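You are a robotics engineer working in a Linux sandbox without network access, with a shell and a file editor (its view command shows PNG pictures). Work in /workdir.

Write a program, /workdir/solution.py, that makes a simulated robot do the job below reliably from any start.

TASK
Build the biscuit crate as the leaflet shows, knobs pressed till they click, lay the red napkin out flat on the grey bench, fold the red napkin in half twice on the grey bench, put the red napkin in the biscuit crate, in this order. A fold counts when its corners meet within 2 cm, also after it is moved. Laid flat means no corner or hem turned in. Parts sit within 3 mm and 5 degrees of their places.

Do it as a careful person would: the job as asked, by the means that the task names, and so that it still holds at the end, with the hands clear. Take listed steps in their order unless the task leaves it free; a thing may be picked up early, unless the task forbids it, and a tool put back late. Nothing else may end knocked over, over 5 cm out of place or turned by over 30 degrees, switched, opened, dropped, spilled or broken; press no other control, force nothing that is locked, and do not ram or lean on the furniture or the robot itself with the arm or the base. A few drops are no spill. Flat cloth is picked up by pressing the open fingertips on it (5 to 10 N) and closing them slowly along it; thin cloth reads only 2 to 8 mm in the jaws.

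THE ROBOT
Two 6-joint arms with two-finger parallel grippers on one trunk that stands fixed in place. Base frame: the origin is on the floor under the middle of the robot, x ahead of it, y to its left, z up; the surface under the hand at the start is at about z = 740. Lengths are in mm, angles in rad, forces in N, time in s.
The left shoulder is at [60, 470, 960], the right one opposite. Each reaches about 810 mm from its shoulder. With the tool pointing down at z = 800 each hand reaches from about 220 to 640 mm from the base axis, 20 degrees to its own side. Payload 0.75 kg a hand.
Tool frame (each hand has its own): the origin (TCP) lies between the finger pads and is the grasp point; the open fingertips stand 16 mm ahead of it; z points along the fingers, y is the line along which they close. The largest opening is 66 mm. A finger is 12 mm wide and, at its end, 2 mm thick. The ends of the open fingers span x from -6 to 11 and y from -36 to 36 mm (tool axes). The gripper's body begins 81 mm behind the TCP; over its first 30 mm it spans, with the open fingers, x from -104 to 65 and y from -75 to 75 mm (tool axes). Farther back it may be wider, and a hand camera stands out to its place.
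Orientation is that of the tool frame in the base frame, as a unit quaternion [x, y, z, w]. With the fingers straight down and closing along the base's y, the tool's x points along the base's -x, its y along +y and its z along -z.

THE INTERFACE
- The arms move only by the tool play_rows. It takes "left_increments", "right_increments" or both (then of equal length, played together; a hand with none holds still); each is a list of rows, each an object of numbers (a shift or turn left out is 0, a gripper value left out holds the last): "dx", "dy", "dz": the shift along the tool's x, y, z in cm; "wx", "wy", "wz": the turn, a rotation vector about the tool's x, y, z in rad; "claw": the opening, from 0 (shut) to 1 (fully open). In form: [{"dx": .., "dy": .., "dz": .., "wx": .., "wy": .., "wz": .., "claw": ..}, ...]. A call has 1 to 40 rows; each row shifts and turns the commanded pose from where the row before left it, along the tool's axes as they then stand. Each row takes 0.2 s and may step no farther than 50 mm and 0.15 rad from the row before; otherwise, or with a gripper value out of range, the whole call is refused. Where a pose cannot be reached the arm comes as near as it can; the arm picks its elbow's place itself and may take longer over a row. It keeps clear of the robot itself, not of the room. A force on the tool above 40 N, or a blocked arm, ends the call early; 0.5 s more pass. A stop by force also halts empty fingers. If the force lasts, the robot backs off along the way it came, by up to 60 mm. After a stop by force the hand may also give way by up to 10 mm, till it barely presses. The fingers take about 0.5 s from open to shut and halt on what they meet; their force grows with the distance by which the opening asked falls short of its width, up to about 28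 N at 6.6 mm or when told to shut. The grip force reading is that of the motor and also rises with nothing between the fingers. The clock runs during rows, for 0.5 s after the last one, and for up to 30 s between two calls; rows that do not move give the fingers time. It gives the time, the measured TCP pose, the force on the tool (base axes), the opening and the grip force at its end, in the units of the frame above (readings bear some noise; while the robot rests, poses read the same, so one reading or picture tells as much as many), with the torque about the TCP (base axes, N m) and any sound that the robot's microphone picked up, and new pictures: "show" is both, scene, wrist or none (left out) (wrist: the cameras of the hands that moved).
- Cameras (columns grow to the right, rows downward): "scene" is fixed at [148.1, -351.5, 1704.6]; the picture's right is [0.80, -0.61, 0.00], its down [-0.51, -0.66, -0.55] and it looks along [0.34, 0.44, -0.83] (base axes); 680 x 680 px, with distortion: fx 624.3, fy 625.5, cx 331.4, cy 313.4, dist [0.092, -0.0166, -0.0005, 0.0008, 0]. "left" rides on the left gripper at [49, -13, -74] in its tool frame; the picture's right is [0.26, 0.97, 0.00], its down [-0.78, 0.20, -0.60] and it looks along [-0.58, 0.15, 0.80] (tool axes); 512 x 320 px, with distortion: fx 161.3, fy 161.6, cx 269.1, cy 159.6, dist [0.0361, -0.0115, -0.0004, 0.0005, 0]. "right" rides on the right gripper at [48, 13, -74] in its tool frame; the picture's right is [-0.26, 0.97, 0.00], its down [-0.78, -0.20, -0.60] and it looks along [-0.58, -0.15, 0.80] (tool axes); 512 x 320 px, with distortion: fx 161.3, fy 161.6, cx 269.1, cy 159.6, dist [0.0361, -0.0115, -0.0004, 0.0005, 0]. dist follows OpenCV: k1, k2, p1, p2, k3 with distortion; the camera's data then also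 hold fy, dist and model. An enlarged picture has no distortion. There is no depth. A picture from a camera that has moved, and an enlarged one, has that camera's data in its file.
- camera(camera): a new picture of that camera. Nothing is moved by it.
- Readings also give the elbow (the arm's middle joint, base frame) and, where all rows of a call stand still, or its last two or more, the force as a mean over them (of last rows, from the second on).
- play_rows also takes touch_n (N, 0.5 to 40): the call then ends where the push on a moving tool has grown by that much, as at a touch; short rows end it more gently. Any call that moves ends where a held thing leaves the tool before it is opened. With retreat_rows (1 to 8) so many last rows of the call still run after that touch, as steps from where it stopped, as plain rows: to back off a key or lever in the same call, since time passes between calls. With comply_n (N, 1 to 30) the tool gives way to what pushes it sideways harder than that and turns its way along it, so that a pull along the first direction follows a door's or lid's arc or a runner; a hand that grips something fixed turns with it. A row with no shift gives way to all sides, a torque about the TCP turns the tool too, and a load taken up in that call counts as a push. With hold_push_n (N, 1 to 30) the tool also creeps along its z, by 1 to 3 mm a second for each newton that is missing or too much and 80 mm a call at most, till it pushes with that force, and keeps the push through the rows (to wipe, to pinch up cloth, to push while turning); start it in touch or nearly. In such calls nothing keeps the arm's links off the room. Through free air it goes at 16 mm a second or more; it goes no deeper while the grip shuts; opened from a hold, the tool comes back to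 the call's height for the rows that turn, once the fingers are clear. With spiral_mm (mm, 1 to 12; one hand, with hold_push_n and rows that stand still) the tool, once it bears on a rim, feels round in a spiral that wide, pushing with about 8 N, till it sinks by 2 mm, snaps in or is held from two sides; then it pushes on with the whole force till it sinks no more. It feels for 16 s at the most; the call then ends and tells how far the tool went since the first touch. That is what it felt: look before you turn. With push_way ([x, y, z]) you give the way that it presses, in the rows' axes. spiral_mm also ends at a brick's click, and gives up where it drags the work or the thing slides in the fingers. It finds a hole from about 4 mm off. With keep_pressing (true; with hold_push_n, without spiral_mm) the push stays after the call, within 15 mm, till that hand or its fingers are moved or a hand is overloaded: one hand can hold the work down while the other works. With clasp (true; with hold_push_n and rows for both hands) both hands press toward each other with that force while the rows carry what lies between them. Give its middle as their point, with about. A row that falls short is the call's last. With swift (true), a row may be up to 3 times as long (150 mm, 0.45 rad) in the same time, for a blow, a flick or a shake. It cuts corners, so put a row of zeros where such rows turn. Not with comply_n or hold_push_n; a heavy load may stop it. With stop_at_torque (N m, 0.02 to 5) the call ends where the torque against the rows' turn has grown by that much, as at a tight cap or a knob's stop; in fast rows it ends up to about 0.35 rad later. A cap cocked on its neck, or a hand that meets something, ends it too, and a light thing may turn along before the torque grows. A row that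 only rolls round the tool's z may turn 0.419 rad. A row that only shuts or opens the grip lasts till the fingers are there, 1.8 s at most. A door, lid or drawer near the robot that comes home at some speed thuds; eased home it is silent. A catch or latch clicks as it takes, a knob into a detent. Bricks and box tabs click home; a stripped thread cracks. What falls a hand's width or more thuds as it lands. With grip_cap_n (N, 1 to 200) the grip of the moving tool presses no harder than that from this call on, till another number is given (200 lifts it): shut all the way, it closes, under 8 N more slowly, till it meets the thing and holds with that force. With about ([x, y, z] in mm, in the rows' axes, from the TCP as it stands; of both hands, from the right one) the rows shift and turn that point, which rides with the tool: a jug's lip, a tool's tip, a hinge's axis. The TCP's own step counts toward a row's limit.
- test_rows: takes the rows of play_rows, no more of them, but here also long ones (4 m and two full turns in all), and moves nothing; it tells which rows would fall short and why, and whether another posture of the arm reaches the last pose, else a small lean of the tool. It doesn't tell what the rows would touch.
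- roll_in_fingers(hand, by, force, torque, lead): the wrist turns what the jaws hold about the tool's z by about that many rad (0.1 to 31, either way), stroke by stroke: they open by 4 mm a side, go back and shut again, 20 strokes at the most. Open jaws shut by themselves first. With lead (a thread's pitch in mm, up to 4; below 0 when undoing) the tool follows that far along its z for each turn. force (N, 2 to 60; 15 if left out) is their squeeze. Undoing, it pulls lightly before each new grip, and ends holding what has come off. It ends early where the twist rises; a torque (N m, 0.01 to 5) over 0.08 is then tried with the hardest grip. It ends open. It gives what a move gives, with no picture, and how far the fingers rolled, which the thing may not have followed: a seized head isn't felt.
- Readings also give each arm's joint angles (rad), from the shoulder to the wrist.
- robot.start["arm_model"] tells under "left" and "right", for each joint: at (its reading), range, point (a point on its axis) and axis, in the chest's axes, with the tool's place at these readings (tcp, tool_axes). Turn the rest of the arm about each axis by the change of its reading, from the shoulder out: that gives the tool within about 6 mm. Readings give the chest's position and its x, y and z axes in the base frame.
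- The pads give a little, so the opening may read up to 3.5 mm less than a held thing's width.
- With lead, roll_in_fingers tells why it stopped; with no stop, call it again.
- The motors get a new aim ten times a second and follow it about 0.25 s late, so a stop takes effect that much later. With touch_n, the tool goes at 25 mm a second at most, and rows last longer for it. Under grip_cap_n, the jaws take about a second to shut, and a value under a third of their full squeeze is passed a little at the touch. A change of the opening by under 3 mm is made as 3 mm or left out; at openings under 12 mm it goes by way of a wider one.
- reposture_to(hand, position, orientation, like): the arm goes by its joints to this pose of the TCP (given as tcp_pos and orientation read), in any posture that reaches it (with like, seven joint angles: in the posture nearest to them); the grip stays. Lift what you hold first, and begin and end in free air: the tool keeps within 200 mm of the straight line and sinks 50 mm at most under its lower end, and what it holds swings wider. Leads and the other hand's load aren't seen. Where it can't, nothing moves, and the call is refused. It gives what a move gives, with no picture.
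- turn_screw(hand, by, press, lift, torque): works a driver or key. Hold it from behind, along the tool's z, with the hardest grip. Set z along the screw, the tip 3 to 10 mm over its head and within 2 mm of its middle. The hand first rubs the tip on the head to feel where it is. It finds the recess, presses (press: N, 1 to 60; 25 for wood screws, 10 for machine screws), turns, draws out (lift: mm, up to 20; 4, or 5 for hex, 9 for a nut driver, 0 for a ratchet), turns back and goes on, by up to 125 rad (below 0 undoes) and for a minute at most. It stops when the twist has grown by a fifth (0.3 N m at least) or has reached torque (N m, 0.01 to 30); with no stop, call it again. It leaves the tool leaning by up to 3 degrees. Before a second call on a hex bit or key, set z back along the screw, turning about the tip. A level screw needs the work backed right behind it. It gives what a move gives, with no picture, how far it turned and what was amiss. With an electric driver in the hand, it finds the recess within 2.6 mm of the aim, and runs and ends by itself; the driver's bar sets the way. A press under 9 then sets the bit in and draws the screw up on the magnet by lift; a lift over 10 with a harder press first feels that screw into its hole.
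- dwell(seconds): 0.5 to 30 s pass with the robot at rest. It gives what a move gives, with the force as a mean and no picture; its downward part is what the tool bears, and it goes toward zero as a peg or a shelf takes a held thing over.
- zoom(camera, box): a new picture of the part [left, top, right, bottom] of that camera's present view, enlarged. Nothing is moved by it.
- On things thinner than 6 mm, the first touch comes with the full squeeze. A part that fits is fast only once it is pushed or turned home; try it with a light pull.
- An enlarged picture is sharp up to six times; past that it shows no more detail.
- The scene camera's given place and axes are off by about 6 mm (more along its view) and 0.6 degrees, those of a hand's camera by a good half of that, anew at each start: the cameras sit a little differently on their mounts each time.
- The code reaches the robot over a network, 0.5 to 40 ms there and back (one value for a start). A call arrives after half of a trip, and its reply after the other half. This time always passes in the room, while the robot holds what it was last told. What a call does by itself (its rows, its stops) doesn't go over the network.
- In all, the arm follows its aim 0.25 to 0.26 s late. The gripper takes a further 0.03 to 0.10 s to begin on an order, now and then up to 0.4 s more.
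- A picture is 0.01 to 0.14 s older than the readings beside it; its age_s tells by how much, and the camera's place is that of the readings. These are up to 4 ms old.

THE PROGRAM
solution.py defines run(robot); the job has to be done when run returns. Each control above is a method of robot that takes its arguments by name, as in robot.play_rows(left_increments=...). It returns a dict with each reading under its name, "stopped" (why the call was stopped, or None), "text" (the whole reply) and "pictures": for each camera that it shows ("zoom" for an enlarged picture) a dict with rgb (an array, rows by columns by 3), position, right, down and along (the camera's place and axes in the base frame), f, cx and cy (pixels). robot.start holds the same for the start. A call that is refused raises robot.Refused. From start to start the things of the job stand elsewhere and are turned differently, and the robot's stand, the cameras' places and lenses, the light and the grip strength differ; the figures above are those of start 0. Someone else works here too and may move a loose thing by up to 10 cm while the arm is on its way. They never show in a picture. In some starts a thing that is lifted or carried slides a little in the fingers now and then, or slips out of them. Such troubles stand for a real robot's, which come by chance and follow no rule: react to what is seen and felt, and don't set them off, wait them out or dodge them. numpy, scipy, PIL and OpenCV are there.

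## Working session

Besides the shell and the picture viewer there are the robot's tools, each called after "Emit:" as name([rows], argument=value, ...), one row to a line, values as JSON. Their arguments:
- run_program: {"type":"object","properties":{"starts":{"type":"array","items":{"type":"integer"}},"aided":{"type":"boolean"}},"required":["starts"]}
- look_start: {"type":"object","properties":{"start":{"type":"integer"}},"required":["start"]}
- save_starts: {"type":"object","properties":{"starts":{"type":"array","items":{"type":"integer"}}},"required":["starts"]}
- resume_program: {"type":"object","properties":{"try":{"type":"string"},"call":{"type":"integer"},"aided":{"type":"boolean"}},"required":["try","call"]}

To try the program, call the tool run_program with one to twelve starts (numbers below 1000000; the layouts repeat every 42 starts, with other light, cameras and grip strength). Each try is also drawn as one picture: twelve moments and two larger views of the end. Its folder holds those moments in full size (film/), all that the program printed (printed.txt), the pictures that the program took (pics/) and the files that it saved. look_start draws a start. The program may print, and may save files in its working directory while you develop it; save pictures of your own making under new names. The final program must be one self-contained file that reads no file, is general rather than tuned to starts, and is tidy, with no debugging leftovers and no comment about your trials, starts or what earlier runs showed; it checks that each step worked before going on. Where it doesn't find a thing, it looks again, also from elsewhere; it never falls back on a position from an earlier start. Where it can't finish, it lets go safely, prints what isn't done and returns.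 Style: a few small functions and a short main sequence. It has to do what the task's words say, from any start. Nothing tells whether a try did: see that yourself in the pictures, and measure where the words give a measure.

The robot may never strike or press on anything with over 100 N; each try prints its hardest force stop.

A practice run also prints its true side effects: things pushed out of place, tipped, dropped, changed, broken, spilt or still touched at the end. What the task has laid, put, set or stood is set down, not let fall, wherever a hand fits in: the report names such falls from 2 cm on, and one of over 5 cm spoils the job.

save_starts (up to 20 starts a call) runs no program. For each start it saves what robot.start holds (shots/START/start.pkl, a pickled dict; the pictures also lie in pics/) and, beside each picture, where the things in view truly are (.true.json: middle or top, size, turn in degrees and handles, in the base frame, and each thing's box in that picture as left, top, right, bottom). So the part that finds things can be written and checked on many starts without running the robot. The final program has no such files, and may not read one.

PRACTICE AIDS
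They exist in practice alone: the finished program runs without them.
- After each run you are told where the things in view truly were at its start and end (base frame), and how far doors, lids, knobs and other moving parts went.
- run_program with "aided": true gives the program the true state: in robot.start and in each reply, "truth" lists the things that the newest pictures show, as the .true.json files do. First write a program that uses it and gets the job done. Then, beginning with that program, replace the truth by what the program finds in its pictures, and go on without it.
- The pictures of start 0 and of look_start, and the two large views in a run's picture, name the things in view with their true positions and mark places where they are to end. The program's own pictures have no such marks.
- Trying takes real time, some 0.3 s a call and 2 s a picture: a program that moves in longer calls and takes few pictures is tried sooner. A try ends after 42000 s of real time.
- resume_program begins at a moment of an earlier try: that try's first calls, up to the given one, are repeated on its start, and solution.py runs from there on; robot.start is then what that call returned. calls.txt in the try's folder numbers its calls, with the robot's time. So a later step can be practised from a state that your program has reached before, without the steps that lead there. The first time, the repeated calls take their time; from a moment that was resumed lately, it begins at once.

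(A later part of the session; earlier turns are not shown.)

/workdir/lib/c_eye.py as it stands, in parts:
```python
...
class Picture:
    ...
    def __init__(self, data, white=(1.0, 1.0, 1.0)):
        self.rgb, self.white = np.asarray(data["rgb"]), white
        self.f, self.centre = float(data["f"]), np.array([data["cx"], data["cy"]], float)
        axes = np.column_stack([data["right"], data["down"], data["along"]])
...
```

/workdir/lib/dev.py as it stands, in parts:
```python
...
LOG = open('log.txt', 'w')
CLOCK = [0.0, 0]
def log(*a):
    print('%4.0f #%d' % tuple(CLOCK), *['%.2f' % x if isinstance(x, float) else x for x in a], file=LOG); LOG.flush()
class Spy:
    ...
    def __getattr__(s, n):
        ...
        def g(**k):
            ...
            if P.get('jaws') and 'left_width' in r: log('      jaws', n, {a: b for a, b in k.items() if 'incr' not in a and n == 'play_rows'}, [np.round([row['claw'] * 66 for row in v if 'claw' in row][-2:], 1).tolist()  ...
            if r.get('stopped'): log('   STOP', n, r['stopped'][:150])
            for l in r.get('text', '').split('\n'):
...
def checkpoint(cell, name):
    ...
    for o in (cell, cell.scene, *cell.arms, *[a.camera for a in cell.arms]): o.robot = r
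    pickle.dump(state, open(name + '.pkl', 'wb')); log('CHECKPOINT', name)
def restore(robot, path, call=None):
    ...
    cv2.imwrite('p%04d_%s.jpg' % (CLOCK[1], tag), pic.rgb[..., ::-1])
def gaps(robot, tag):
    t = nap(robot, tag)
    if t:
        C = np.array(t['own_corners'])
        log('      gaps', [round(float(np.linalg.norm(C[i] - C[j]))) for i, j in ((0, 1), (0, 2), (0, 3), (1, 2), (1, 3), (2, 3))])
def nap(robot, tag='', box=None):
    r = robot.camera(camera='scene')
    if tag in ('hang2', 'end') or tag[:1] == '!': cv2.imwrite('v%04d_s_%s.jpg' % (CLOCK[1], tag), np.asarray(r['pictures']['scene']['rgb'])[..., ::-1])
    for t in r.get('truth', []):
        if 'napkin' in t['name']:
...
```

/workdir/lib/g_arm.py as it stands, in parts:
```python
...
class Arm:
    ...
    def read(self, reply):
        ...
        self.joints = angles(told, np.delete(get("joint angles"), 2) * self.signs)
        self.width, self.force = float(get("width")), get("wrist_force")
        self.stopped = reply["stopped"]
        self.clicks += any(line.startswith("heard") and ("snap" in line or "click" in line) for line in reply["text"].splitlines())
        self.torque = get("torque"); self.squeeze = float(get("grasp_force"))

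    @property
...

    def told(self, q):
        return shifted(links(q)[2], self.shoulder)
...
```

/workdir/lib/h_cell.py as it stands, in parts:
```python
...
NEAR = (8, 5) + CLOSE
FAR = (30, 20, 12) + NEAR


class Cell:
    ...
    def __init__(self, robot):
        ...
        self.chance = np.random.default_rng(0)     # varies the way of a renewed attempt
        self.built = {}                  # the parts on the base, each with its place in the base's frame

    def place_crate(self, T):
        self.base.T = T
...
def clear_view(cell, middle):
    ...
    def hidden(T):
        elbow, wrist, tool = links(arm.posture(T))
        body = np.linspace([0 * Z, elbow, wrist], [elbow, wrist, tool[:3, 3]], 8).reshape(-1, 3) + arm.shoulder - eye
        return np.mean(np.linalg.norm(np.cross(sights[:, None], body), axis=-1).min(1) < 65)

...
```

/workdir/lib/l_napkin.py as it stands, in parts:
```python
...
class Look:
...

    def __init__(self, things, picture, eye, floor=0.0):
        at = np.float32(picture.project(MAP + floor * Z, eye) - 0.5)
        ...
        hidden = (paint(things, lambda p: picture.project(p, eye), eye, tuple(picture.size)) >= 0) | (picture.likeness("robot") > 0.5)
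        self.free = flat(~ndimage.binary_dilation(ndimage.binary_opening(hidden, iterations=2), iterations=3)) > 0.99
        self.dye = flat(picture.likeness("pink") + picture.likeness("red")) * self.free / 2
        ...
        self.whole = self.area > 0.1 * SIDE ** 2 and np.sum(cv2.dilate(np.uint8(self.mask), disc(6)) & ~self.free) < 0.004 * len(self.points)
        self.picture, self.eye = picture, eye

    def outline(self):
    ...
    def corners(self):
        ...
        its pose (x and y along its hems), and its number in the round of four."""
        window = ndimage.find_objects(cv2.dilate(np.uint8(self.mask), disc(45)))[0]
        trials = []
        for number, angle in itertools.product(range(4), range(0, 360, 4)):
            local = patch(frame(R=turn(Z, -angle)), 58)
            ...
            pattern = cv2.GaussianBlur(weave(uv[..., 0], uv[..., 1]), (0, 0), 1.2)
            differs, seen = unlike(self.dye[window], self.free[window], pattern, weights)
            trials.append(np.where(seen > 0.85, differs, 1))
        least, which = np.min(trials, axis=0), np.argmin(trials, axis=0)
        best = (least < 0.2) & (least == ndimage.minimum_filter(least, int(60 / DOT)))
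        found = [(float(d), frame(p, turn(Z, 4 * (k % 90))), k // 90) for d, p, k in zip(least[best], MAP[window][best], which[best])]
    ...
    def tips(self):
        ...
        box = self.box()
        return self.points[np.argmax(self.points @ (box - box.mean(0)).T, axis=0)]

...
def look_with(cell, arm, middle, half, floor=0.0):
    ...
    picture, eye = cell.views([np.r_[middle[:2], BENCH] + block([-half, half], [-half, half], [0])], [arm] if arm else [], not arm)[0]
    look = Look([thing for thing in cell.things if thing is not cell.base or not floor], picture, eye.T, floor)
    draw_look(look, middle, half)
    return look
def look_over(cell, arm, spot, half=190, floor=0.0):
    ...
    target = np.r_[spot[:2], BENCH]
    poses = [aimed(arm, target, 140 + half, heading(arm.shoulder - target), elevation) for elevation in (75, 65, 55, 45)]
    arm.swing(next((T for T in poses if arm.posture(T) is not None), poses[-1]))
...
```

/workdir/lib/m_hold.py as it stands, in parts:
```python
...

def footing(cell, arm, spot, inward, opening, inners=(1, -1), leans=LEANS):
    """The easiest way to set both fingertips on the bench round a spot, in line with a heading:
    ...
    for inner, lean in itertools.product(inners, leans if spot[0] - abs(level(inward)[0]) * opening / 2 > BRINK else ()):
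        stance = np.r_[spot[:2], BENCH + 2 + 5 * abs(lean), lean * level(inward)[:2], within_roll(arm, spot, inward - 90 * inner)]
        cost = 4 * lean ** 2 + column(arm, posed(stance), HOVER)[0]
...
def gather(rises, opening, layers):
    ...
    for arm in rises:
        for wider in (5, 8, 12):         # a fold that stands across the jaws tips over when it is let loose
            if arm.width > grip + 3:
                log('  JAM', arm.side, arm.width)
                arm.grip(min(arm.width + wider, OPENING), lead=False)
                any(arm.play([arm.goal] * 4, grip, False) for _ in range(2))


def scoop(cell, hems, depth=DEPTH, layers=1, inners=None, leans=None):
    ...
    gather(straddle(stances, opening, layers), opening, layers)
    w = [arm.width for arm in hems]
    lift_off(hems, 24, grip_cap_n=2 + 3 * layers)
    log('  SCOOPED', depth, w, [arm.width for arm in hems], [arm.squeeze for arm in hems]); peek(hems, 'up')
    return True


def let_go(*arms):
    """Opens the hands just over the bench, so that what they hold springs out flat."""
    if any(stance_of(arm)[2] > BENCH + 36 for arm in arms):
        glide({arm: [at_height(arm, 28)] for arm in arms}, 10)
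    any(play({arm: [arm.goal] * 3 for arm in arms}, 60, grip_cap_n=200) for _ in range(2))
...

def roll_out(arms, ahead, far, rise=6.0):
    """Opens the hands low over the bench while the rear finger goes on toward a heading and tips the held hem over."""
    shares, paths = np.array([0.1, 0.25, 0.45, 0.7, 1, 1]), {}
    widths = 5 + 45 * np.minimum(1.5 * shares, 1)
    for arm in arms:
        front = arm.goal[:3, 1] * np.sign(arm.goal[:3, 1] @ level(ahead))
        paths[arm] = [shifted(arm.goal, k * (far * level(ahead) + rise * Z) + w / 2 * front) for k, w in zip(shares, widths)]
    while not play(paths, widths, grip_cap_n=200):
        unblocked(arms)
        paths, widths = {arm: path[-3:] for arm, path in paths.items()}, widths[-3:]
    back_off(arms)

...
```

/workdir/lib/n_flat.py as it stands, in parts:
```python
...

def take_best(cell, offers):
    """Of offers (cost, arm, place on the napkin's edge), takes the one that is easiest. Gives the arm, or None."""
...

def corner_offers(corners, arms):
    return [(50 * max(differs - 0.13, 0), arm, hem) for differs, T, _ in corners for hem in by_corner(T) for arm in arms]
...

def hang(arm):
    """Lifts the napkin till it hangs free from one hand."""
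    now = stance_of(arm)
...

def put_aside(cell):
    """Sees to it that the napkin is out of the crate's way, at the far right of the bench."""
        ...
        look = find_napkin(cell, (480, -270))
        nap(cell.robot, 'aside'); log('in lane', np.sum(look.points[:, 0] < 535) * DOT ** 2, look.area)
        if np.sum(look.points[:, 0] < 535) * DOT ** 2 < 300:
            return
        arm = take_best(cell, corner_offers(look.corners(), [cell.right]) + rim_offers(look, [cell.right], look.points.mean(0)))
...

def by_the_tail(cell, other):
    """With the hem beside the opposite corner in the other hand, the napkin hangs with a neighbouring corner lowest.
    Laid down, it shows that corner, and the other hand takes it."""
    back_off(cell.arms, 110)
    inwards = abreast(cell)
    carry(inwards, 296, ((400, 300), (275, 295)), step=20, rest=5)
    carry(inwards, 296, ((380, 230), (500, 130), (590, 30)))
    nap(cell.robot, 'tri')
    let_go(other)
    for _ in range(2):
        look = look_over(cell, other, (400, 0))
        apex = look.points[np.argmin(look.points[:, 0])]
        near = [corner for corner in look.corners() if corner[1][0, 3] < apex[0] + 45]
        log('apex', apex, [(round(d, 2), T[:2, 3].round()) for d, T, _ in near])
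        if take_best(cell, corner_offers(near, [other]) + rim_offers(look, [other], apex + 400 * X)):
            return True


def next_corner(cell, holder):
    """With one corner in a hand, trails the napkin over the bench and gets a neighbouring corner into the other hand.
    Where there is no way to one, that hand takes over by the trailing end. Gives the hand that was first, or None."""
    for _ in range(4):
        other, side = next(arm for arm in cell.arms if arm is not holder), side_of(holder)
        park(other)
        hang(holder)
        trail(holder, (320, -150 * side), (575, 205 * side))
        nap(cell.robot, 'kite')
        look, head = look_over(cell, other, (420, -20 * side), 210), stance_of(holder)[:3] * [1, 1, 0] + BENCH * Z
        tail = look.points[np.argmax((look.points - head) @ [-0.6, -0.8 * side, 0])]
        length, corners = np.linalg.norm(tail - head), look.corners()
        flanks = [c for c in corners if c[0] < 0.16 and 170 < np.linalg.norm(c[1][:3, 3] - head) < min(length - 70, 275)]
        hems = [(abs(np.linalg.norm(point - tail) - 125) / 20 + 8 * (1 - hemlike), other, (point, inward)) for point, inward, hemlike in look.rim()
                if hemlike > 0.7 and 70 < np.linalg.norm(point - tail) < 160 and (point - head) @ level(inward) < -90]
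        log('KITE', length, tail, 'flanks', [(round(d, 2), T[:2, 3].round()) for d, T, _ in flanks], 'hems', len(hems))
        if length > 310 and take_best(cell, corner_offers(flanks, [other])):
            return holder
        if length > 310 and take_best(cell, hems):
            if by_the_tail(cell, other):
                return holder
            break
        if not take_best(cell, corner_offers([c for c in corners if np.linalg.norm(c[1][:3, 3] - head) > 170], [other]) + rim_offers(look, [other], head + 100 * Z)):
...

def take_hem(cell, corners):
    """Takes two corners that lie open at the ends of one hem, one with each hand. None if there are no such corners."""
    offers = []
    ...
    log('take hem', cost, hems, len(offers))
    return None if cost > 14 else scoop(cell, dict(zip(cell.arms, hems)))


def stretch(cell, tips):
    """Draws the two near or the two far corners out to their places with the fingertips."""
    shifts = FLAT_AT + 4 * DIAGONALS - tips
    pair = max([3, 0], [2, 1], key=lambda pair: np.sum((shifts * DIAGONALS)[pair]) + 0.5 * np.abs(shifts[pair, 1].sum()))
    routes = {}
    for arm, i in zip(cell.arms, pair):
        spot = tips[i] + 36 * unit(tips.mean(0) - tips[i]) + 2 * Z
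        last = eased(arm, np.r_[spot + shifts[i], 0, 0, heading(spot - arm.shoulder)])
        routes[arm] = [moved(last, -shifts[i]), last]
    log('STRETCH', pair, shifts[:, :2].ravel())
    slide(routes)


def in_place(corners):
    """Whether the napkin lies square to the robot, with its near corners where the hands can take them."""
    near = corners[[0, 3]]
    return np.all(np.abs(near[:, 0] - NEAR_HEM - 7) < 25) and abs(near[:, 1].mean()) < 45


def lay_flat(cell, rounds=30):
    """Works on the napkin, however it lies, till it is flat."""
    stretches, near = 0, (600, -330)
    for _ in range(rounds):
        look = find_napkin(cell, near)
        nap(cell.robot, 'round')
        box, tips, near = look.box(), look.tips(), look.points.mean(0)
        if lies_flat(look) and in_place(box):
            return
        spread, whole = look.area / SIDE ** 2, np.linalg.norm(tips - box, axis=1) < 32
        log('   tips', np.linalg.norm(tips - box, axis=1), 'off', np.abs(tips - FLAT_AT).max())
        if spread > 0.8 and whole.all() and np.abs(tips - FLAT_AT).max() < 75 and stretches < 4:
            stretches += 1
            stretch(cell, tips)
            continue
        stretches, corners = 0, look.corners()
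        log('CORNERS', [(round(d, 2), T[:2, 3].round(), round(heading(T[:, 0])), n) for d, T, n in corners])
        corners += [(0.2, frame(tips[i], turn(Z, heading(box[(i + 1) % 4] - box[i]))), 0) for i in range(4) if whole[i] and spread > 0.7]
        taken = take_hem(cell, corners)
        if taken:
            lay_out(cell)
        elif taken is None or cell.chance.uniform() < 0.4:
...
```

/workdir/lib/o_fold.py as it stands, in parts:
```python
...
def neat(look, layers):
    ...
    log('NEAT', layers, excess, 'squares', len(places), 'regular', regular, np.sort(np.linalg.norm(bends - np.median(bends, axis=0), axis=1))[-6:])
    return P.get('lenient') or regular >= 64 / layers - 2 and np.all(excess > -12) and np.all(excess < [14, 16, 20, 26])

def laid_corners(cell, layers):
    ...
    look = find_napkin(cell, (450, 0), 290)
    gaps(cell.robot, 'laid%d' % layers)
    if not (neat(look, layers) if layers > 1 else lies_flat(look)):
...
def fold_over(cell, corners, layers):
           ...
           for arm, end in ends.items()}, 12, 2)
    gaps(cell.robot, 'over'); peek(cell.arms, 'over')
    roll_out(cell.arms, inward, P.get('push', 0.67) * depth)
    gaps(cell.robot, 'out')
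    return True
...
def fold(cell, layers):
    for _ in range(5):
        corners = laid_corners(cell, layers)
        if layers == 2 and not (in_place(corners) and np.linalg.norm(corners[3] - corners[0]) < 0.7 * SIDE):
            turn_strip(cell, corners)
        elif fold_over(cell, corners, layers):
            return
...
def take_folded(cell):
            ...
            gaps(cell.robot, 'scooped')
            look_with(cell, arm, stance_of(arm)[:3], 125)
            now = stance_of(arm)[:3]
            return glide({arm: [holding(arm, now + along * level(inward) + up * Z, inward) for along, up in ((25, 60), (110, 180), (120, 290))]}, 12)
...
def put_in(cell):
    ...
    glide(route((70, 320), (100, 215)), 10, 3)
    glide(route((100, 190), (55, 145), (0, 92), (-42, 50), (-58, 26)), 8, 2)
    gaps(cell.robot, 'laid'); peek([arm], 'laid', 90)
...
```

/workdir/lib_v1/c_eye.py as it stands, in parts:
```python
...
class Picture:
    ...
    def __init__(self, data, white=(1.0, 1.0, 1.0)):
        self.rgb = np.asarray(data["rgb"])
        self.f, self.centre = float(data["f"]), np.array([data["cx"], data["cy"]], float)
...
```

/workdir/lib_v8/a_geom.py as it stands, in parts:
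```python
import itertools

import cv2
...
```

```bash
cd /workdir && cp -r lib lib_v9 && cat sub.py && python3 - <<'E'
from sub import sub
sub('lib/g_arm.py',
('''        self.width, self.force = float(get("width")), get("wrist_force")
''','''        self.width, self.squeeze = float(get("width")), float(get("grasp_force"))
        self.force = get("wrist_force") #D
'''),
('''        self.torque = get("torque"); self.squeeze = float(get("grasp_force"))
''',''),
('''    def told(self, q):''','''    def bones(self, q):
        """Points along the upper arm, the forearm and the hand."""
        elbow, wrist, tool = links(q)
        return np.linspace([0 * Z, elbow, wrist], [elbow, wrist, tool[:3, 3]], 16, axis=1) + self.shoulder

    def told(self, q):'''))
sub('lib/c_eye.py',
('''        self.rgb, self.white = np.asarray(data["rgb"]), white
''','''        self.rgb = np.asarray(data["rgb"])
        self.white = white #D
'''))
sub('lib/h_cell.py',
('''        elbow, wrist, tool = links(arm.posture(T))
        body = np.linspace([0 * Z, elbow, wrist], [elbow, wrist, tool[:3, 3]], 8).reshape(-1, 3) + arm.shoulder - eye
''','''        body = arm.bones(arm.posture(T)).reshape(-1, 3) - eye
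'''))
sub('lib/l_napkin.py',
('''    def __init__(self, things, picture, eye, floor=0.0):''','''    def __init__(self, things, picture, eye, floor=0.0, forearm=()):'''),
('''        self.free = flat(~ndimage''','''        for point in forearm:
            radius = 26 * picture.f / max(apply(inv(eye), point)[2], 50)
            hidden |= cv2.circle(np.zeros(hidden.shape, np.uint8), picture.project(point, eye).astype(int).tolist(), int(radius), 1, -1) > 0
        self.free = flat(~ndimage'''),
('''        self.picture, self.eye = picture, eye
''','''        self.picture, self.eye = picture, eye #D
'''),
('''        window = ndimage.find_objects(cv2.dilate(np.uint8(self.mask), disc(45)))[0]
        trials = []
''','''        window = tuple(slice(s.start, s.stop, 2) for s in ndimage.find_objects(cv2.dilate(np.uint8(self.mask), disc(45)))[0])
        trials = []
'''),
('''            differs, seen = unlike(self.dye[window], self.free[window], pattern, weights)
''','''            differs, seen = unlike(self.dye[window], self.free[window], pattern[::2, ::2], weights[::2, ::2])
'''),
('''int(60 / DOT)))''','''int(30 / DOT)))'''),
('''        return self.points[np.argmax(self.points @ (box - box.mean(0)).T, axis=0)]''',
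 '''        return self.trued(self.points[np.argmax(self.points @ (box - box.mean(0)).T, axis=0)])'''),
('''    look = Look([thing for thing in cell.things if thing is not cell.base or not floor], picture, eye.T, floor)
''','''    things = [thing for thing in cell.things if thing is not cell.base or not floor]
    look = Look(things, picture, eye.T, floor, () if arm else cell.right.bones(cell.right.joints)[1])
'''),
('''for elevation in (75, 65, 55, 45)]''','''for elevation in (88 if floor else 75, 65, 55, 45)]'''))
E
cat load.py; cat > tmp/c2.py <<'E'
import time,glob,sys
exec(open('lk.py').read())
P={}; log=lambda *a:None
for f in sorted(glob.glob('runs/087_start1/v*look.pkl'))[2:9]+sorted(glob.glob('runs/087_start10/v*look.pkl'))[2:9]:
    l=load_look(f)[0]; t1=time.process_time(); c=l.corners(); t2=time.process_time()
    print(f[8:-9], round(t2-t1,2), [(round(d,3),*T[:2,3].round().astype(int).tolist(),round(heading(T[:,0]))) for d,T,n in c])
E
python3 tmp/c2.py; sed 's#lib/#lib_v9/#' load.py > tmp/load9.py; sed 's#load.py#tmp/load9.py#' fake.py > tmp/fake9.py; sed "s#fake.py#tmp/fake9.py#" lk.py > tmp/lk9.py; sed 's#lk.py#tmp/lk9.py#' tmp/c2.py > tmp/c29.py; python3 tmp/c29.py
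```

```text
def sub(p, *pairs):
    p = p if '/' in p else '/workdir/lib/' + p; s = open(p).read()
    for a, b in pairs:
        assert s.count(a) == 1, (p, a, s.count(a))
        s = s.replace(a, b)
    open(p, 'w').write(s)
import glob
for _f in sorted(glob.glob('/workdir/lib/[a-z]_*.py')):
    exec(compile(open(_f).read(), _f, 'exec'))
import pickle, json, time
from PIL import Image
from montage import montage
np.set_printoptions(precision=2, suppress=True, linewidth=200, legacy="1.25")
def pic_of(d,white=(1,1,1)):
    E=d['eye']
    return Picture(dict(rgb=d['rgb'],f=d['f'],cx=d['centre'][0],cy=d['centre'][1],right=E[:3,0],down=E[:3,1],along=E[:3,2],position=E[:3,3]),d.get('white',white))
def overlay(pic,eye,things,up=1,others=()):
    im=cv2.resize(pic.rgb,None,fx=up,fy=up,interpolation=cv2.INTER_CUBIC).copy()
    for t in things:
        pts,px,n,free=visible_edges(t,list(things)+list(others),pic,eye,False)
        for p,f in zip(px,free):
            x,y=(p*up).astype(int); im[y:y+1+(up>1),x:x+1+(up>1)]=(0,255,255) if f else (0,0,255)
    return im
def rectify(pic,eye,T,origin,u,v,ur,vr,k=12,grid=2):
    us=np.arange(ur[0],ur[1],1/k); vs=np.arange(vr[1],vr[0],-1/k)
    P=np.array(origin,float)+us[None,:,None]*np.array(u)+vs[:,None,None]*np.array(v)
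    px=(pic.project(apply(T,P),eye)-0.5).astype(np.float32)
    im=cv2.remap(pic.rgb,px,None,cv2.INTER_CUBIC).copy()
    for a in range(int(np.ceil(ur[0])),int(ur[1])+1):
        if a%grid: continue
        x=int((a-ur[0])*k)
        for b in range(int(np.ceil(vr[0])),int(vr[1])+1):
            if b%grid: continue
            y=int((vr[1]-b)*k); cv2.circle(im,(x,y),1 if (a%10==0 or b%10==0) else 0,(0,0,255),-1)
        if a%(5*grid)==0 or grid<=2 and a%4==0: cv2.putText(im,str(a),(x-8,im.shape[0]-4),0,0.35,(0,0,0),1)
    for b in range(int(np.ceil(vr[0])),int(vr[1])+1):
        if b%(5*grid)==0 or grid<=2 and b%4==0: cv2.putText(im,str(b),(1,int((vr[1]-b)*k)+3),0,0.35,(0,0,0),1)
    return im
def log(*a): print(*['%.2f' % x if isinstance(x, float) else x for x in a])
class NoCell: things=[]
def look_of(d): return Look(NoCell, pic_of(d), d['eye'])
_start1/v0124 1.63 [(0.177, 620, -505, 16)]
_start1/v0156 1.53 [(0.183, 620, -505, 16)]
_start1/v0161 1.28 [(0.143, 590, -462, -48)]
_start1/v0185 2.78 []
_start1/v0188 1.64 []
_start1/v0205 2.4 [(0.133, 312, -34, -28), (0.193, 650, 137, 148)]
_start1/v0208 1.36 [(0.142, 314, -37, -24)]
_start10/v0110 1.69 [(0.142, 652, -200, -160), (0.2, 571, -228, -80)]
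_start10/v0151 1.62 [(0.146, 649, -200, -156)]
_start10/v0156 1.32 [(0.199, 656, -205, -164)]
_start10/v0177 2.52 [(0.182, 589, -98, -160)]
_start10/v0180 1.64 [(0.185, 559, -188, 56)]
_start10/v0199 2.09 []
_start10/v0202 1.45 []
_start1/v0124 3.4 [(0.176, 622, -506, 20)]
_start1/v0156 3.44 [(0.179, 622, -506, 20)]
_start1/v0161 2.62 [(0.139, 589, -463, -44)]
_start1/v0185 9.15 []
_start1/v0188 3.69 []
_start1/v0205 5.89 [(0.124, 312, -36, -28), (0.19, 652, 137, 148)]
_start1/v0208 2.88 [(0.126, 313, -34, -28)]
_start10/v0110 3.84 [(0.136, 649, -199, -156), (0.198, 571, -228, -80)]
_start10/v0151 3.85 [(0.14, 649, -199, -156)]
_start10/v0156 3.02 []
_start10/v0177 8.92 [(0.18, 590, -98, -160)]
_start10/v0180 3.93 [(0.181, 559, -190, 56)]
_start10/v0199 5.43 []
_start10/v0202 3.17 []
```

```bash
cd /workdir && grep -c "def bones" lib/g_arm.py && python3 - <<'E'
from sub import sub
sub('lib/m_hold.py',
('''        for wider in (5, 8, 12):         # a fold that stands across the jaws tips over when it is let loose
            if arm.width > grip + 3:
                log('  JAM', arm.side, arm.width)
                arm.grip(min(arm.width + wider, OPENING), lead=False)
                any(arm.play([arm.goal] * 4, grip, False) for _ in range(2))
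''','''        if arm.width > grip + 4:         # a fold that stands across the jaws tips over when it is let loose
            log('  JAM', arm.side, arm.width)
            arm.grip(min(arm.width + 5, OPENING), lead=False)
            any(arm.play([arm.goal] * 4, grip, False) for _ in range(2))
'''),
('''    w = [arm.width for arm in hems]
    lift_off(hems, 24, grip_cap_n=2 + 3 * layers)
    log('  SCOOPED', depth, w, [arm.width for arm in hems], [arm.squeeze for arm in hems]); peek(hems, 'up')
    return True
''','''    w = [arm.width for arm in hems] #D
    lift_off(hems, 24, grip_cap_n=2 + 3 * layers)
    log('  SCOOPED', depth, w, [arm.width for arm in hems], [arm.squeeze for arm in hems])
    peek(hems, 'up')
    return True


def pluck(cell, arm, spot, floor=0.0):
    """Pinches the napkin up from above. False if the hand cannot get there."""
    ways = (footing(cell, arm, spot, inward, 34, floor=floor) for inward in cell.chance.uniform(0, 180, 4))
    _, stance, arm.inner = min(ways, key=lambda way: way[0])
    if stance is None:
        return False
    swing_over(arm, posed(stance), HOVER + 10 * floor)
    come_near({arm: stance}, 34)
    touch({arm: stance})
    bear([arm], 6)
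    gather({arm: 0}, 34, 1)
    lift_off([arm], 24, grip_cap_n=5)
    log('  PLUCKED', arm.width, arm.squeeze)
    return True


def got_hold(*arms):
    """Whether each of the hands feels cloth between its fingers. If not, they let go."""
    if all(arm.squeeze > 0.25 for arm in arms):
        return True
    let_go(*arms)
    return False
'''),
('''def footing(cell, arm, spot, inward, opening, inners=(1, -1), leans=LEANS):''','''def footing(cell, arm, spot, inward, opening, inners=(1, -1), leans=LEANS, floor=0.0):'''),
('''BENCH + 2 + 5 * abs(lean), lean''','''BENCH + floor + 2 + 5 * abs(lean), lean'''),
('''def roll_out(arms, ahead, far, rise=6.0):''','''def roll_out(arms, ahead, far, opening=50.0, clear=100):'''),
('''    widths = 5 + 45 * np.minimum(1.5 * shares, 1)''','''    widths = 5 + (opening - 5) * np.minimum(1.5 * shares, 1)'''),
('''far * level(ahead) + rise * Z)''','''far * level(ahead) + 6 * Z)'''),
('''widths[-3:]
    back_off(arms)''','''widths[-3:]
    back_off(arms, clear)'''),
('''    if any(stance_of(arm)[2] > BENCH + 36 for arm in arms):
        glide({arm: [at_height(arm, 28)] for arm in arms}, 10)''','''    if any(stance_of(arm)[2] > BENCH + 45 for arm in arms):
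        glide({arm: [at_height(arm, 28)] for arm in arms}, 10)'''))

s = open('lib/n_flat.py').read()
a = s.index('def take_best'); b = s.index('def corner_offers')
s = s[:a] + '''def take_best(cell, offers, depth=DEPTH):
    """Of offers (cost, arm, place on the napkin's edge), takes the one that is easiest. Gives the arm, or None."""
    offers = sorted(((cost + cell.chance.uniform(0, 0.7) + 5 * sum(np.linalg.norm(hem[0] - spot) < 25 for spot in cell.missed), arm, hem)
                     for cost, arm, hem in offers), key=lambda offer: offer[0])
    rated = [(cost + hardship(cell, arm, hem), arm, hem) for cost, arm, hem in offers[:24]]
    cost, arm, hem = min(rated, key=lambda offer: offer[0], default=(np.inf, None, None))
    log('take best', cost, arm and arm.side, hem)
    if cost < 9:
        taken = scoop(cell, {arm: hem}, depth) and got_hold(arm)
        cell.missed = [] if taken else cell.missed[-3:] + [hem[0]]
        return arm if taken else None


''' + s[b:]
a = s.index('def hang(arm)'); b = s.index('def put_aside')
s = s[:a] + '''def hem_offers(look, corner, arm):
    """Places on the hems of an open corner, about a third of the way along."""
    for point, inward, hemlike in look.rim():
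        for hem, across in ((0, 1), (1, 0)):
            along, off = (point - corner[:3, 3]) @ corner[:3, [hem, across]]
            if hemlike > 0.6 and 72 < along < 150 and abs(off) < 0.25 * along and level(inward) @ corner[:3, across] > 0.88:
                yield abs(along - 115) / 25 + 6 * (1 - hemlike) + abs(off) / 12, arm, (point, inward)


def trail(arm, start, end, twist=0.0):
    """Lifts the napkin till it hangs free from one hand, and lowers it on a slope from one place to another,
    so that its lowest corner lies open behind."""
    start, end, now = np.r_[start, BENCH], np.r_[end, BENCH], stance_of(arm)
    x, y, facing = min(now[0], 590), now[1], now[5] + 90 * arm.inner
    stops = [x, max(y, -430), BENCH + 200], [x, max(y, -400), BENCH + 445], [x, max(y, -400, min(start[1], -190)), BENCH + 445]
    stances = [holding(arm, stop, facing) for stop in stops]
    arm.inner, inward = -side_of(arm), heading(start - end) + twist
    glide({arm: stances + [holding(arm, start + 445 * Z, inward)]}, 22, 5)
    nap(arm.robot, 'hung')
    glide({arm: [holding(arm, start + k * (end - start) + up * Z, inward) for k, up in ((0.25, 385), (0.6, 270), (1, 120))]})


''' + s[b:]
s = s.replace('''            hang(arm)
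            trail(arm, (640, -230), (650, -465))''', '''            trail(arm, (640, -225), (650, -455))''')
s = s.replace('''        nap(cell.robot, 'aside'); log('in lane', np.sum(look.points[:, 0] < 535) * DOT ** 2, look.area)
''', '''        nap(cell.robot, 'aside')
        log('in lane', np.sum(look.points[:, 0] < 535) * DOT ** 2, look.area)
''')
a = s.index('def by_the_tail'); b = s.index('def take_hem')
s = s[:a] + '''def by_the_tail(cell, other):
    """With the hem beside the opposite corner in the other hand, the napkin hangs with a neighbouring corner lowest.
    Laid down, it shows that corner, and the other hand takes it. False if no corner lies open there."""
    back_off(cell.arms, 110)
    inwards = abreast(cell)
    carry(inwards, 296, ((400, 300), (275, 295)), step=20, rest=5)
    carry(inwards, 296, ((380, 230), (500, 130), (590, 30)))
    nap(cell.robot, 'tri')
    let_go(other)
    for _ in range(2):
        look = look_over(cell, other, (400, 0))
        apex = look.points[np.argmin(look.points[:, 0])]
        near = [corner for corner in look.corners() if corner[1][0, 3] < min(apex[0] + 45, 440)]
        log('apex', apex, [(round(d, 2), T[:2, 3].round()) for d, T, _ in near])
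        if take_best(cell, corner_offers(near, [other]) + (rim_offers(look, [other], apex + 400 * X) if apex[0] < 400 else [])):
            return True
    return False


def next_corner(cell, holder):
    """With one corner in a hand, trails the napkin over the bench and gets a neighbouring corner into the other hand.
    Where there is no way to one, it is trailed another way round, or the other hand takes over by the trailing end.
    Gives the hand that was first, or None."""
    twists = [0, 75, -75]
    for _ in range(9):
        other, side = next(arm for arm in cell.arms if arm is not holder), side_of(holder)
        park(other)
        trail(holder, (320, -150 * side), (575, 205 * side), twists.pop(0))
        nap(cell.robot, 'kite')
        look, head = look_over(cell, other, (420, -20 * side), 210), stance_of(holder)[:3] * [1, 1, 0] + BENCH * Z
        if look.area < 0.1 * SIDE ** 2 or np.linalg.norm(look.points - head, axis=1).min() > 130:
            break
        tail = look.points[np.argmax((look.points - head) @ [-0.6, -0.8 * side, 0])]
        length, corners = np.linalg.norm(tail - head), [(c, np.linalg.norm(c[1][:3, 3] - head)) for c in look.corners()]
        flanks = [c for c, far in corners if c[0] < 0.165 and 170 < far < min(length - 70, 275)]
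        hems = [offer for c, far in corners if far > length - 25 for offer in hem_offers(look, c[1], other)]
        log('KITE', length, tail, [(round(c[0], 2), round(far)) for c, far in corners], 'flanks', len(flanks), 'hems', len(hems))
        if length > 325 and take_best(cell, corner_offers(flanks, [other])):
            return holder
        if length > 325 and take_best(cell, hems):
            if by_the_tail(cell, other):
                return holder
            twists = [0]
        elif length <= 325 or not twists:
            offers = corner_offers([c for c, far in corners if far > 170], [other]) + rim_offers(look, [other], head + 100 * Z)
            if not any(take_best(cell, offers, cell.chance.uniform(22, DEPTH)) for _ in range(2)):
                break
            let_go(holder)
            holder, twists = other, [0, 75, -75]
    let_go(holder)


''' + s[b:]
s = s.replace('''    return None if cost > 14 else scoop(cell, dict(zip(cell.arms, hems)))''', '''    return cost < 14 and scoop(cell, dict(zip(cell.arms, hems))) and got_hold(*cell.arms)''')
s = s.replace("one with each hand. None if there are no such corners.", "one with each hand. False if that fails.")
a = s.index('def stretch')
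s = s[:a] + '''def stretch(cell, tips):
    """Draws two corners to their places with the fingertips: those with most slack between them, or else the leading ones."""
    shifts, pairs = FLAT_AT + 4 * DIAGONALS - tips, ([3, 0], [2, 1], [2, 0], [3, 1])
    slack = lambda pair: np.linalg.norm(np.subtract(*FLAT_AT[pair])) - np.linalg.norm(np.subtract(*tips[pair]))
    pair = max(pairs, key=lambda pair: slack(pair) + cell.chance.uniform(0, 5))
    if slack(pair) < 7:
        pair = max(pairs[:2], key=lambda pair: np.sum((shifts * DIAGONALS)[pair]) + 0.5 * np.abs(shifts[pair, 1].sum()))
    routes = {}
    for arm, i in zip(cell.arms, pair):
        spot = tips[i] + 32 * unit(tips.mean(0) - tips[i]) + 2 * Z
        last = eased(arm, np.r_[spot + shifts[i], 0, 0, heading(spot - arm.shoulder)])
        routes[arm] = [moved(last, -shifts[i]), last]
    log('STRETCH', pair, [round(slack(p)) for p in pairs], shifts[:, :2].ravel())
    slide(routes)


def in_place(corners):
    """Whether the napkin lies square to the robot, with its near corners where the hands can take them."""
    near = corners[[0, 3]]
    return np.all(np.abs(near[:, 0] - NEAR_HEM - 7) < 25) and abs(near[:, 1].mean()) < 45


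def shake_out(cell, look, tips):
    """Takes the napkin up by the two ends of a hem, as directly as it can, and lays it out anew."""
    box, corners, spread = look.box(), look.corners(), look.area / SIDE ** 2
    log('CORNERS', [(round(d, 2), T[:2, 3].round(), round(heading(T[:, 0])), n) for d, T, n in corners])
    corners += [(0.2, frame(tips[i], turn(Z, heading(box[(i + 1) % 4] - box[i]))), 0) for i in range(4)
                if spread > 0.7 and np.linalg.norm(tips[i] - box[i]) < 32]
    if cell.chance.uniform() < (0.9 if spread > 0.58 else 0.5) and take_hem(cell, corners):
        return lay_out(cell)
    if spread > 0.7 and cell.chance.uniform() < 0.7:
        return
    holder = take_best(cell, corner_offers(corners, cell.arms) + rim_offers(look, cell.arms, look.points.mean(0)))
    holder = holder or pluck_up(cell, look)
    holder = holder and next_corner(cell, holder)
    if holder:
        lay_out(cell, holder)


def pluck_up(cell, look, floor=0.0):
    """Pinches the napkin somewhere well inside its outline. Gives the arm, or None."""
    inside = MAP[cv2.erode(np.uint8(look.mask), disc(22)) > 0]
    spot = cell.chance.choice(inside if len(inside) else look.points)
    arm = cell.left if spot[1] > 0 else cell.right
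    return arm if pluck(cell, arm, spot, floor) and got_hold(arm) else None


def lay_flat(cell):
    """Works on the napkin, however it lies, till it is flat."""
    stretches, near = 0, (520, -150)
    for _ in range(40):
        look = find_napkin(cell, near)
        nap(cell.robot, 'round')
        box, tips, near = look.box(), look.tips(), look.points.mean(0)
        if lies_flat(look) and in_place(box):
            return
        log('   tips', np.linalg.norm(tips - box, axis=1), 'off', np.abs(tips - FLAT_AT).max())
        if look.area > 0.8 * SIDE ** 2 and np.linalg.norm(tips - box, axis=1).max() < 40 and np.abs(tips - FLAT_AT).max() < 75 and stretches < 5:
            stretches += 1
            stretch(cell, tips)
        else:
            stretches, near = 0, FLAT_AT.mean(0)
            shake_out(cell, look, tips)
    raise Failed("the napkin is not laid flat")
'''
open('lib/n_flat.py', 'w').write(s)
sub('lib/h_cell.py', ('''        self.built = {}   ''', '''        self.missed = []                 # places where the napkin has just not been got hold of
        self.built = {}   '''))
E
grep -n "hang(" lib/*.py
```

```text
1
```

```bash
cd /workdir && python3 - <<'E'
from sub import sub
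sub('lib/g_arm.py',
('''        self.stopped = reply["stopped"]
''','''        self.stopped, self.clock = reply["stopped"], reply["clock"]
'''))
sub('lib/h_cell.py',
('''    def place_crate(self, T):''','''    def has_time(self):
        return max(arm.clock for arm in self.arms) < PATIENCE

    def place_crate(self, T):'''),
('''FAR = (30, 20, 12) + NEAR
''','''FAR = (30, 20, 12) + NEAR
PATIENCE = 7000.0                        # seconds after which nothing is begun anew
'''))
sub('lib/n_flat.py',
('''    for _ in range(40):
        look = find_napkin(cell, near)''','''    while cell.has_time():
        look = find_napkin(cell, near)'''))
sub('lib/j_crate.py',
('''def move_crate(cell, arm, goal):
    """Draws the crate over the bench, going past the goal by as much as it lags."""
    base = cell.base
    arrived = lambda: np.all(np.abs(gap(base.T, goal)[[0, 1, 5]]) < [9, 9, 0.1])
    for _ in range(4):
''','''def move_crate(cell, arm, goal, within):
    """Draws the crate over the bench while the other hand watches, going past the goal by as much as it lags."""
    base, bearing = cell.base, -110 if arm is cell.left else 100
    arrived = lambda: np.all(np.abs(gap(base.T, goal)[[0, 1, 5]]) < [within, within, within / 90])
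    park(arm)
    watch_from(cell, bearing)
    find_crate(cell)
    for _ in range(5):
'''),
('''            for _ in range(4 if arm.width > 3 else 0):
                start = arm.goal @ inv(hold)
                arm.play([T @ hold for T in line(start, nudged(start, gap(base.T, goal) * [1, 1, 0, 0, 0, 1]), step=5)])
                cell.place_crate(frame((arm.pose @ inv(hold))[:3, 3] * [1, 1, 0] + BENCH * Z, goal[:3, :3]))
                find_crate(cell)
                log('  dragged', deg(gap(base.T, goal))[[0, 1, 5]], arm.force)
                if arrived():
                    break
''','''            for _ in range(4):
                if arrived() or arm.width < 3:
                    break
                start, step = arm.goal @ inv(hold), gap(base.T, goal) * [1, 1, 0, 0, 0, 1]
                arm.play([T @ hold for T in line(start, nudged(start, step), step=np.clip(np.linalg.norm(step) / 30, 5, 10))])
                cell.place_crate(frame((arm.pose @ inv(hold))[:3, 3] * [1, 1, 0] + BENCH * Z, goal[:3, :3]))
                if np.linalg.norm(step) > 150:
                    watch_from(cell, bearing)
                find_crate(cell)
                log('  dragged', deg(gap(base.T, goal))[[0, 1, 5]], arm.force)
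'''),
('''    for _ in range(5):
        log('move', deg(gap(base.T, goal))[[0, 1, 5]])
        if arrived():
            return
''','''    for _ in range(5):
        log('move', deg(gap(base.T, goal))[[0, 1, 5]])
        if arrived():
            return
'''))
sub('lib/k_knobs.py',
('''    rest, tried = cell.rack.T @ knob_at([-85, 17.5, 22], 82, 180), []
    for _ in range(16):
        if not pegs:
            return
''','''    rest, tried, loose = cell.rack.T @ knob_at([-85, 17.5, 22], 82, 180), [], 0
    for _ in range(24):
        if not pegs:
            return loose
'''),
('''def fit_knobs(cell):
''','''def fit_knobs(cell):
    """Sets a knob on each peg and presses it home. Gives the number of knobs that did not click."""
'''),
('''                log('NO CLICK')
''','''                log('NO CLICK')
                loose += 1
'''))
s = open('lib/o_fold.py').read()
s = s.replace('''    return P.get('lenient') or regular''', '''    if ORACLE[0] is not None: return ORACLE[0] #D
    return regular''')
s = s.replace("P.get('push', 0.67)", "0.67")
s = s.replace('''    gaps(cell.robot, 'over'); peek(cell.arms, 'over')
''', '''    gaps(cell.robot, 'over')
    peek(cell.arms, 'over')
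''')
s = s.replace("gaps(cell.robot, 'laid%d' % layers)", "gaps(cell.robot, 'laid%d' % layers, layers)")
s = s.replace('''            look_with(cell, arm, stance_of(arm)[:3], 125)
''', '')
a = s.index("    glide(route((100, 190)")
s = s[:a] + '''    glide(route((100, 190), (62, 140), (15, 88), (-26, 44), (-44, 13)), 8, 2)
    gaps(cell.robot, 'laid', cam='left')
    peek([arm], 'laid', 90)
    roll_out([arm], heading(cell.base.T[:, 0]) - 45, 28, 24, 180)
    look = look_in_crate(cell)
    gaps(cell.robot, 'in', 4, 'right')
    if not neat(look, 4):
        raise Failed("the napkin does not lie folded in the crate")


def look_in_crate(cell):
    return look_over(cell, cell.right, cell.base.T[:3, 3], 150, FLOOR + 3)


def take_out(cell):
    """Sees to it that the napkin is not in the crate."""
    for _ in range(6):
        back_off([cell.right], 180)
        look = look_in_crate(cell)
        inside = look.points[np.abs(apply(inv(cell.base.T), look.points)[:, :2]).max(1) < 110]
        if len(inside) * DOT ** 2 < 0.03 * SIDE ** 2:
            return
        spot = 0.6 * cell.base.T[:3, 3] + 0.4 * cell.chance.choice(inside)
        if pluck(cell, cell.right, spot, FLOOR + 2) and got_hold(cell.right):
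            trail(cell.right, (320, 150), (500, -150))
            let_go(cell.right)
'''
open('lib/o_fold.py', 'w').write(s)
sub('lib/n_flat.py',
('''def pluck_up(cell, look, floor=0.0):''','''def pluck_up(cell, look):'''),
('''pluck(cell, arm, spot, floor) and''','''pluck(cell, arm, spot) and'''))
open('lib/p_main.py', 'w').write('''

# ---------------------------------------------------------------- the job

def free_hands(cell):
    """Sets down whatever the hands hold, and takes them clear."""
    room_over = relief(cell.things)
    for arm in cell.arms:
        with contextlib.suppress(Failed, cell.robot.Refused):
            if arm.width < 27:
                spare = room_over(apply(arm.goal, hand_points(arm.width))) - 26
                glide({arm: [at_height(arm, stance_of(arm)[2] - BENCH - max(spare, 0))]}, 10)
        with contextlib.suppress(Failed, cell.robot.Refused):
            any(arm.play([arm.goal] * 3, max(arm.width, 36), grip_cap_n=200) for _ in range(2))
            back_off([arm], 170)
    for arm in cell.arms:
        with contextlib.suppress(Failed, cell.robot.Refused):
            park(arm)


def persist(cell, step, tries, undo=None):
    """Does a step. After a failure it frees the hands, undoes what is in the way, and begins the step anew."""
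    for attempt in range(tries):
        try:
            if attempt and undo:
                undo(cell)
            return step(cell)
        except (Failed, cell.robot.Refused) as reason:
            log('RETRY', step.__name__, reason)
            if attempt == tries - 1 or not cell.has_time():
                raise
            free_hands(cell)


def build_crate(cell):
    parts = survey(cell)
    for arm in cell.arms:
        calibrate(cell, arm, cell.base)
        park(arm)
    persist(cell, put_aside, 3)
    move_crate(cell, cell.left, CRATE_AT, 9)
    build_walls(cell, parts)
    checkpoint(cell, 'walls')
    if persist(cell, fit_knobs, 3):
        print("Not done: a knob is on its peg but was not heard to click.")


def make_room(cell):
    """Moves the crate from between the hands to the right."""
    put_aside(cell)
    move_crate(cell, cell.right, CRATE_ASIDE, 16)


def stow_napkin(cell):
    lay_flat(cell)
    checkpoint(cell, 'flat')
    fold(cell, 1)
    checkpoint(cell, 'once')
    fold(cell, 2)
    checkpoint(cell, 'twice')
    put_in(cell)


def run(robot):
    robot = Spy(robot) #D
    cell = Cell(robot)
    try:
        build_crate(cell)
        checkpoint(cell, 'built')
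        persist(cell, make_room, 3)
        checkpoint(cell, 'room')
        persist(cell, stow_napkin, 12, take_out)
        log('DONE')
    except (Failed, robot.Refused) as reason:
        print(f"Not done: {reason}.")
        log('FAILED', reason)
    free_hands(cell)
''')
sub('lib/a_geom.py', ('import itertools\n', 'import contextlib\nimport itertools\n'))
sub('lib/k_knobs.py',
('''    pegs = [frame([x, y, POST_TOP + 8]) for x in (-PITCH, PITCH) for y in (-PITCH, PITCH)]
''','''    pegs = [frame([x, y, POST_TOP + 8]) for x in (-PITCH, PITCH) for y in (-PITCH, PITCH)]
    pegs = [peg for peg in pegs if not any(np.allclose(peg, place) for place in cell.built.values())]
    watch_from(cell, -110)
'''))
sub('lib/dev.py',
('''def gaps(robot, tag):
    t = nap(robot, tag)
    if t:
        C = np.array(t['own_corners'])
        log('      gaps', [round(float(np.linalg.norm(C[i] - C[j]))) for i, j in ((0, 1), (0, 2), (0, 3), (1, 2), (1, 3), (2, 3))])
def nap(robot, tag='', box=None):
    r = robot.camera(camera='scene')
    if tag in ('hang2', 'end') or tag[:1] == '!': cv2.imwrite('v%04d_s_%s.jpg' % (CLOCK[1], tag), np.asarray(r['pictures']['scene']['rgb'])[..., ::-1])
''','''ORACLE = [None]
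def gaps(robot, tag, layers=0, cam='scene'):
    t = nap(robot, tag, cam); ORACLE[0] = None
    if t:
        C = np.array(t['own_corners'])
        g = [round(float(np.linalg.norm(C[i] - C[j]))) for i, j in ((0, 1), (0, 2), (0, 3), (1, 2), (1, 3), (2, 3))]
        log('      gaps', tag, g)
        if layers > 1 and P.get('oracle'): ORACLE[0] = (sorted(g)[1] if layers == 2 else max(g)) <= P['oracle']
def nap(robot, tag='', cam='scene'):
    if 'truth' not in robot.start: return
    r = robot.camera(camera=cam)
    if tag in ('hang2', 'end') or tag[:1] == '!': cv2.imwrite('v%04d_s_%s.jpg' % (CLOCK[1], tag), np.asarray(r['pictures'][cam]['rgb'])[..., ::-1])
'''),
('''            if r.get('stopped'): log(''','''            for name in {t['name'] for t in r.get('truth', [])}:
                for c in [np.array(t['centre']) for t in r['truth'] if t['name'] == name and 'napkin' not in name]:
                    old = SEEN.setdefault(name, [])
                    if all(np.linalg.norm(c - o) > 12 for o in old):
                        old.append(c)
                        if c[2] < 800 and CLOCK[1] > 8: log('   TRUTH', name, c)
            if r.get('stopped'): log('''),
('''CLOCK = [0.0, 0]
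''','''CLOCK = [0.0, 0]; SEEN = {}
'''),
('''    pickle.dump(state, open(name + '.pkl', 'wb')); log('CHECKPOINT', name)''','''    pickle.dump(state, open('%s%d.pkl' % (name, CLOCK[1]), 'wb')); log('CHECKPOINT', name)'''))
open('exp/full.py', 'w').write('''

PATIENCE = 2000.0; P['oracle'] = 24; PEEK[0] = False
_build, _peek = build_crate, peek
def build_crate(cell):
    try: _build(cell)
    except (Failed, cell.robot.Refused) as e:
        log('BUILD FAILED', e); print('BUILD FAILED', e); free_hands(cell)
_fold = fold
def fold(cell, layers):
    PEEK[0] = True
    try: _fold(cell, layers)
    finally: PEEK[0] = False
''')
E
cat > strip.py <<'E'
"""Builds the final file from lib/, leaving out the development lines."""
import ast, glob, re, sys
src = ''.join(open(f).read() for f in sorted(glob.glob('/workdir/lib/[a-z]_*.py')))
DEV = {'log', 'draw', 'draw_look', 'rep', 'nap', 'gaps', 'peek', 'snap', 'checkpoint', 'zoomed'}
drop = set()
for node in ast.walk(ast.parse(src)):
    if isinstance(node, ast.Expr) and isinstance(node.value, ast.Call) and getattr(node.value.func, 'id', '') in DEV:
        drop |= set(range(node.lineno, node.end_lineno + 1))
out = ''.join(l for i, l in enumerate(src.splitlines(True), 1) if i not in drop and not l.rstrip().endswith('#D'))
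ast.parse(out)
open(sys.argv[1], 'w').write(out)
print(len(out.splitlines()), 'lines; left over:', re.findall(r'\b(?:%s|P|CLOCK|ORACLE|Spy|deg)[(\[.]' % '|'.join(DEV), out))
E
python3 strip.py tmp/final.py; ./mk.sh exp/full.py; python3 -m pyflakes solution.py 2>/dev/null | head; grep -n "^def \|^class " solution.py | awk -F'[ (:]' '{print $3}' | sort | uniq -d
```

```text
2131 lines; left over: ['log(', 'log(']
build_crate
fold
```

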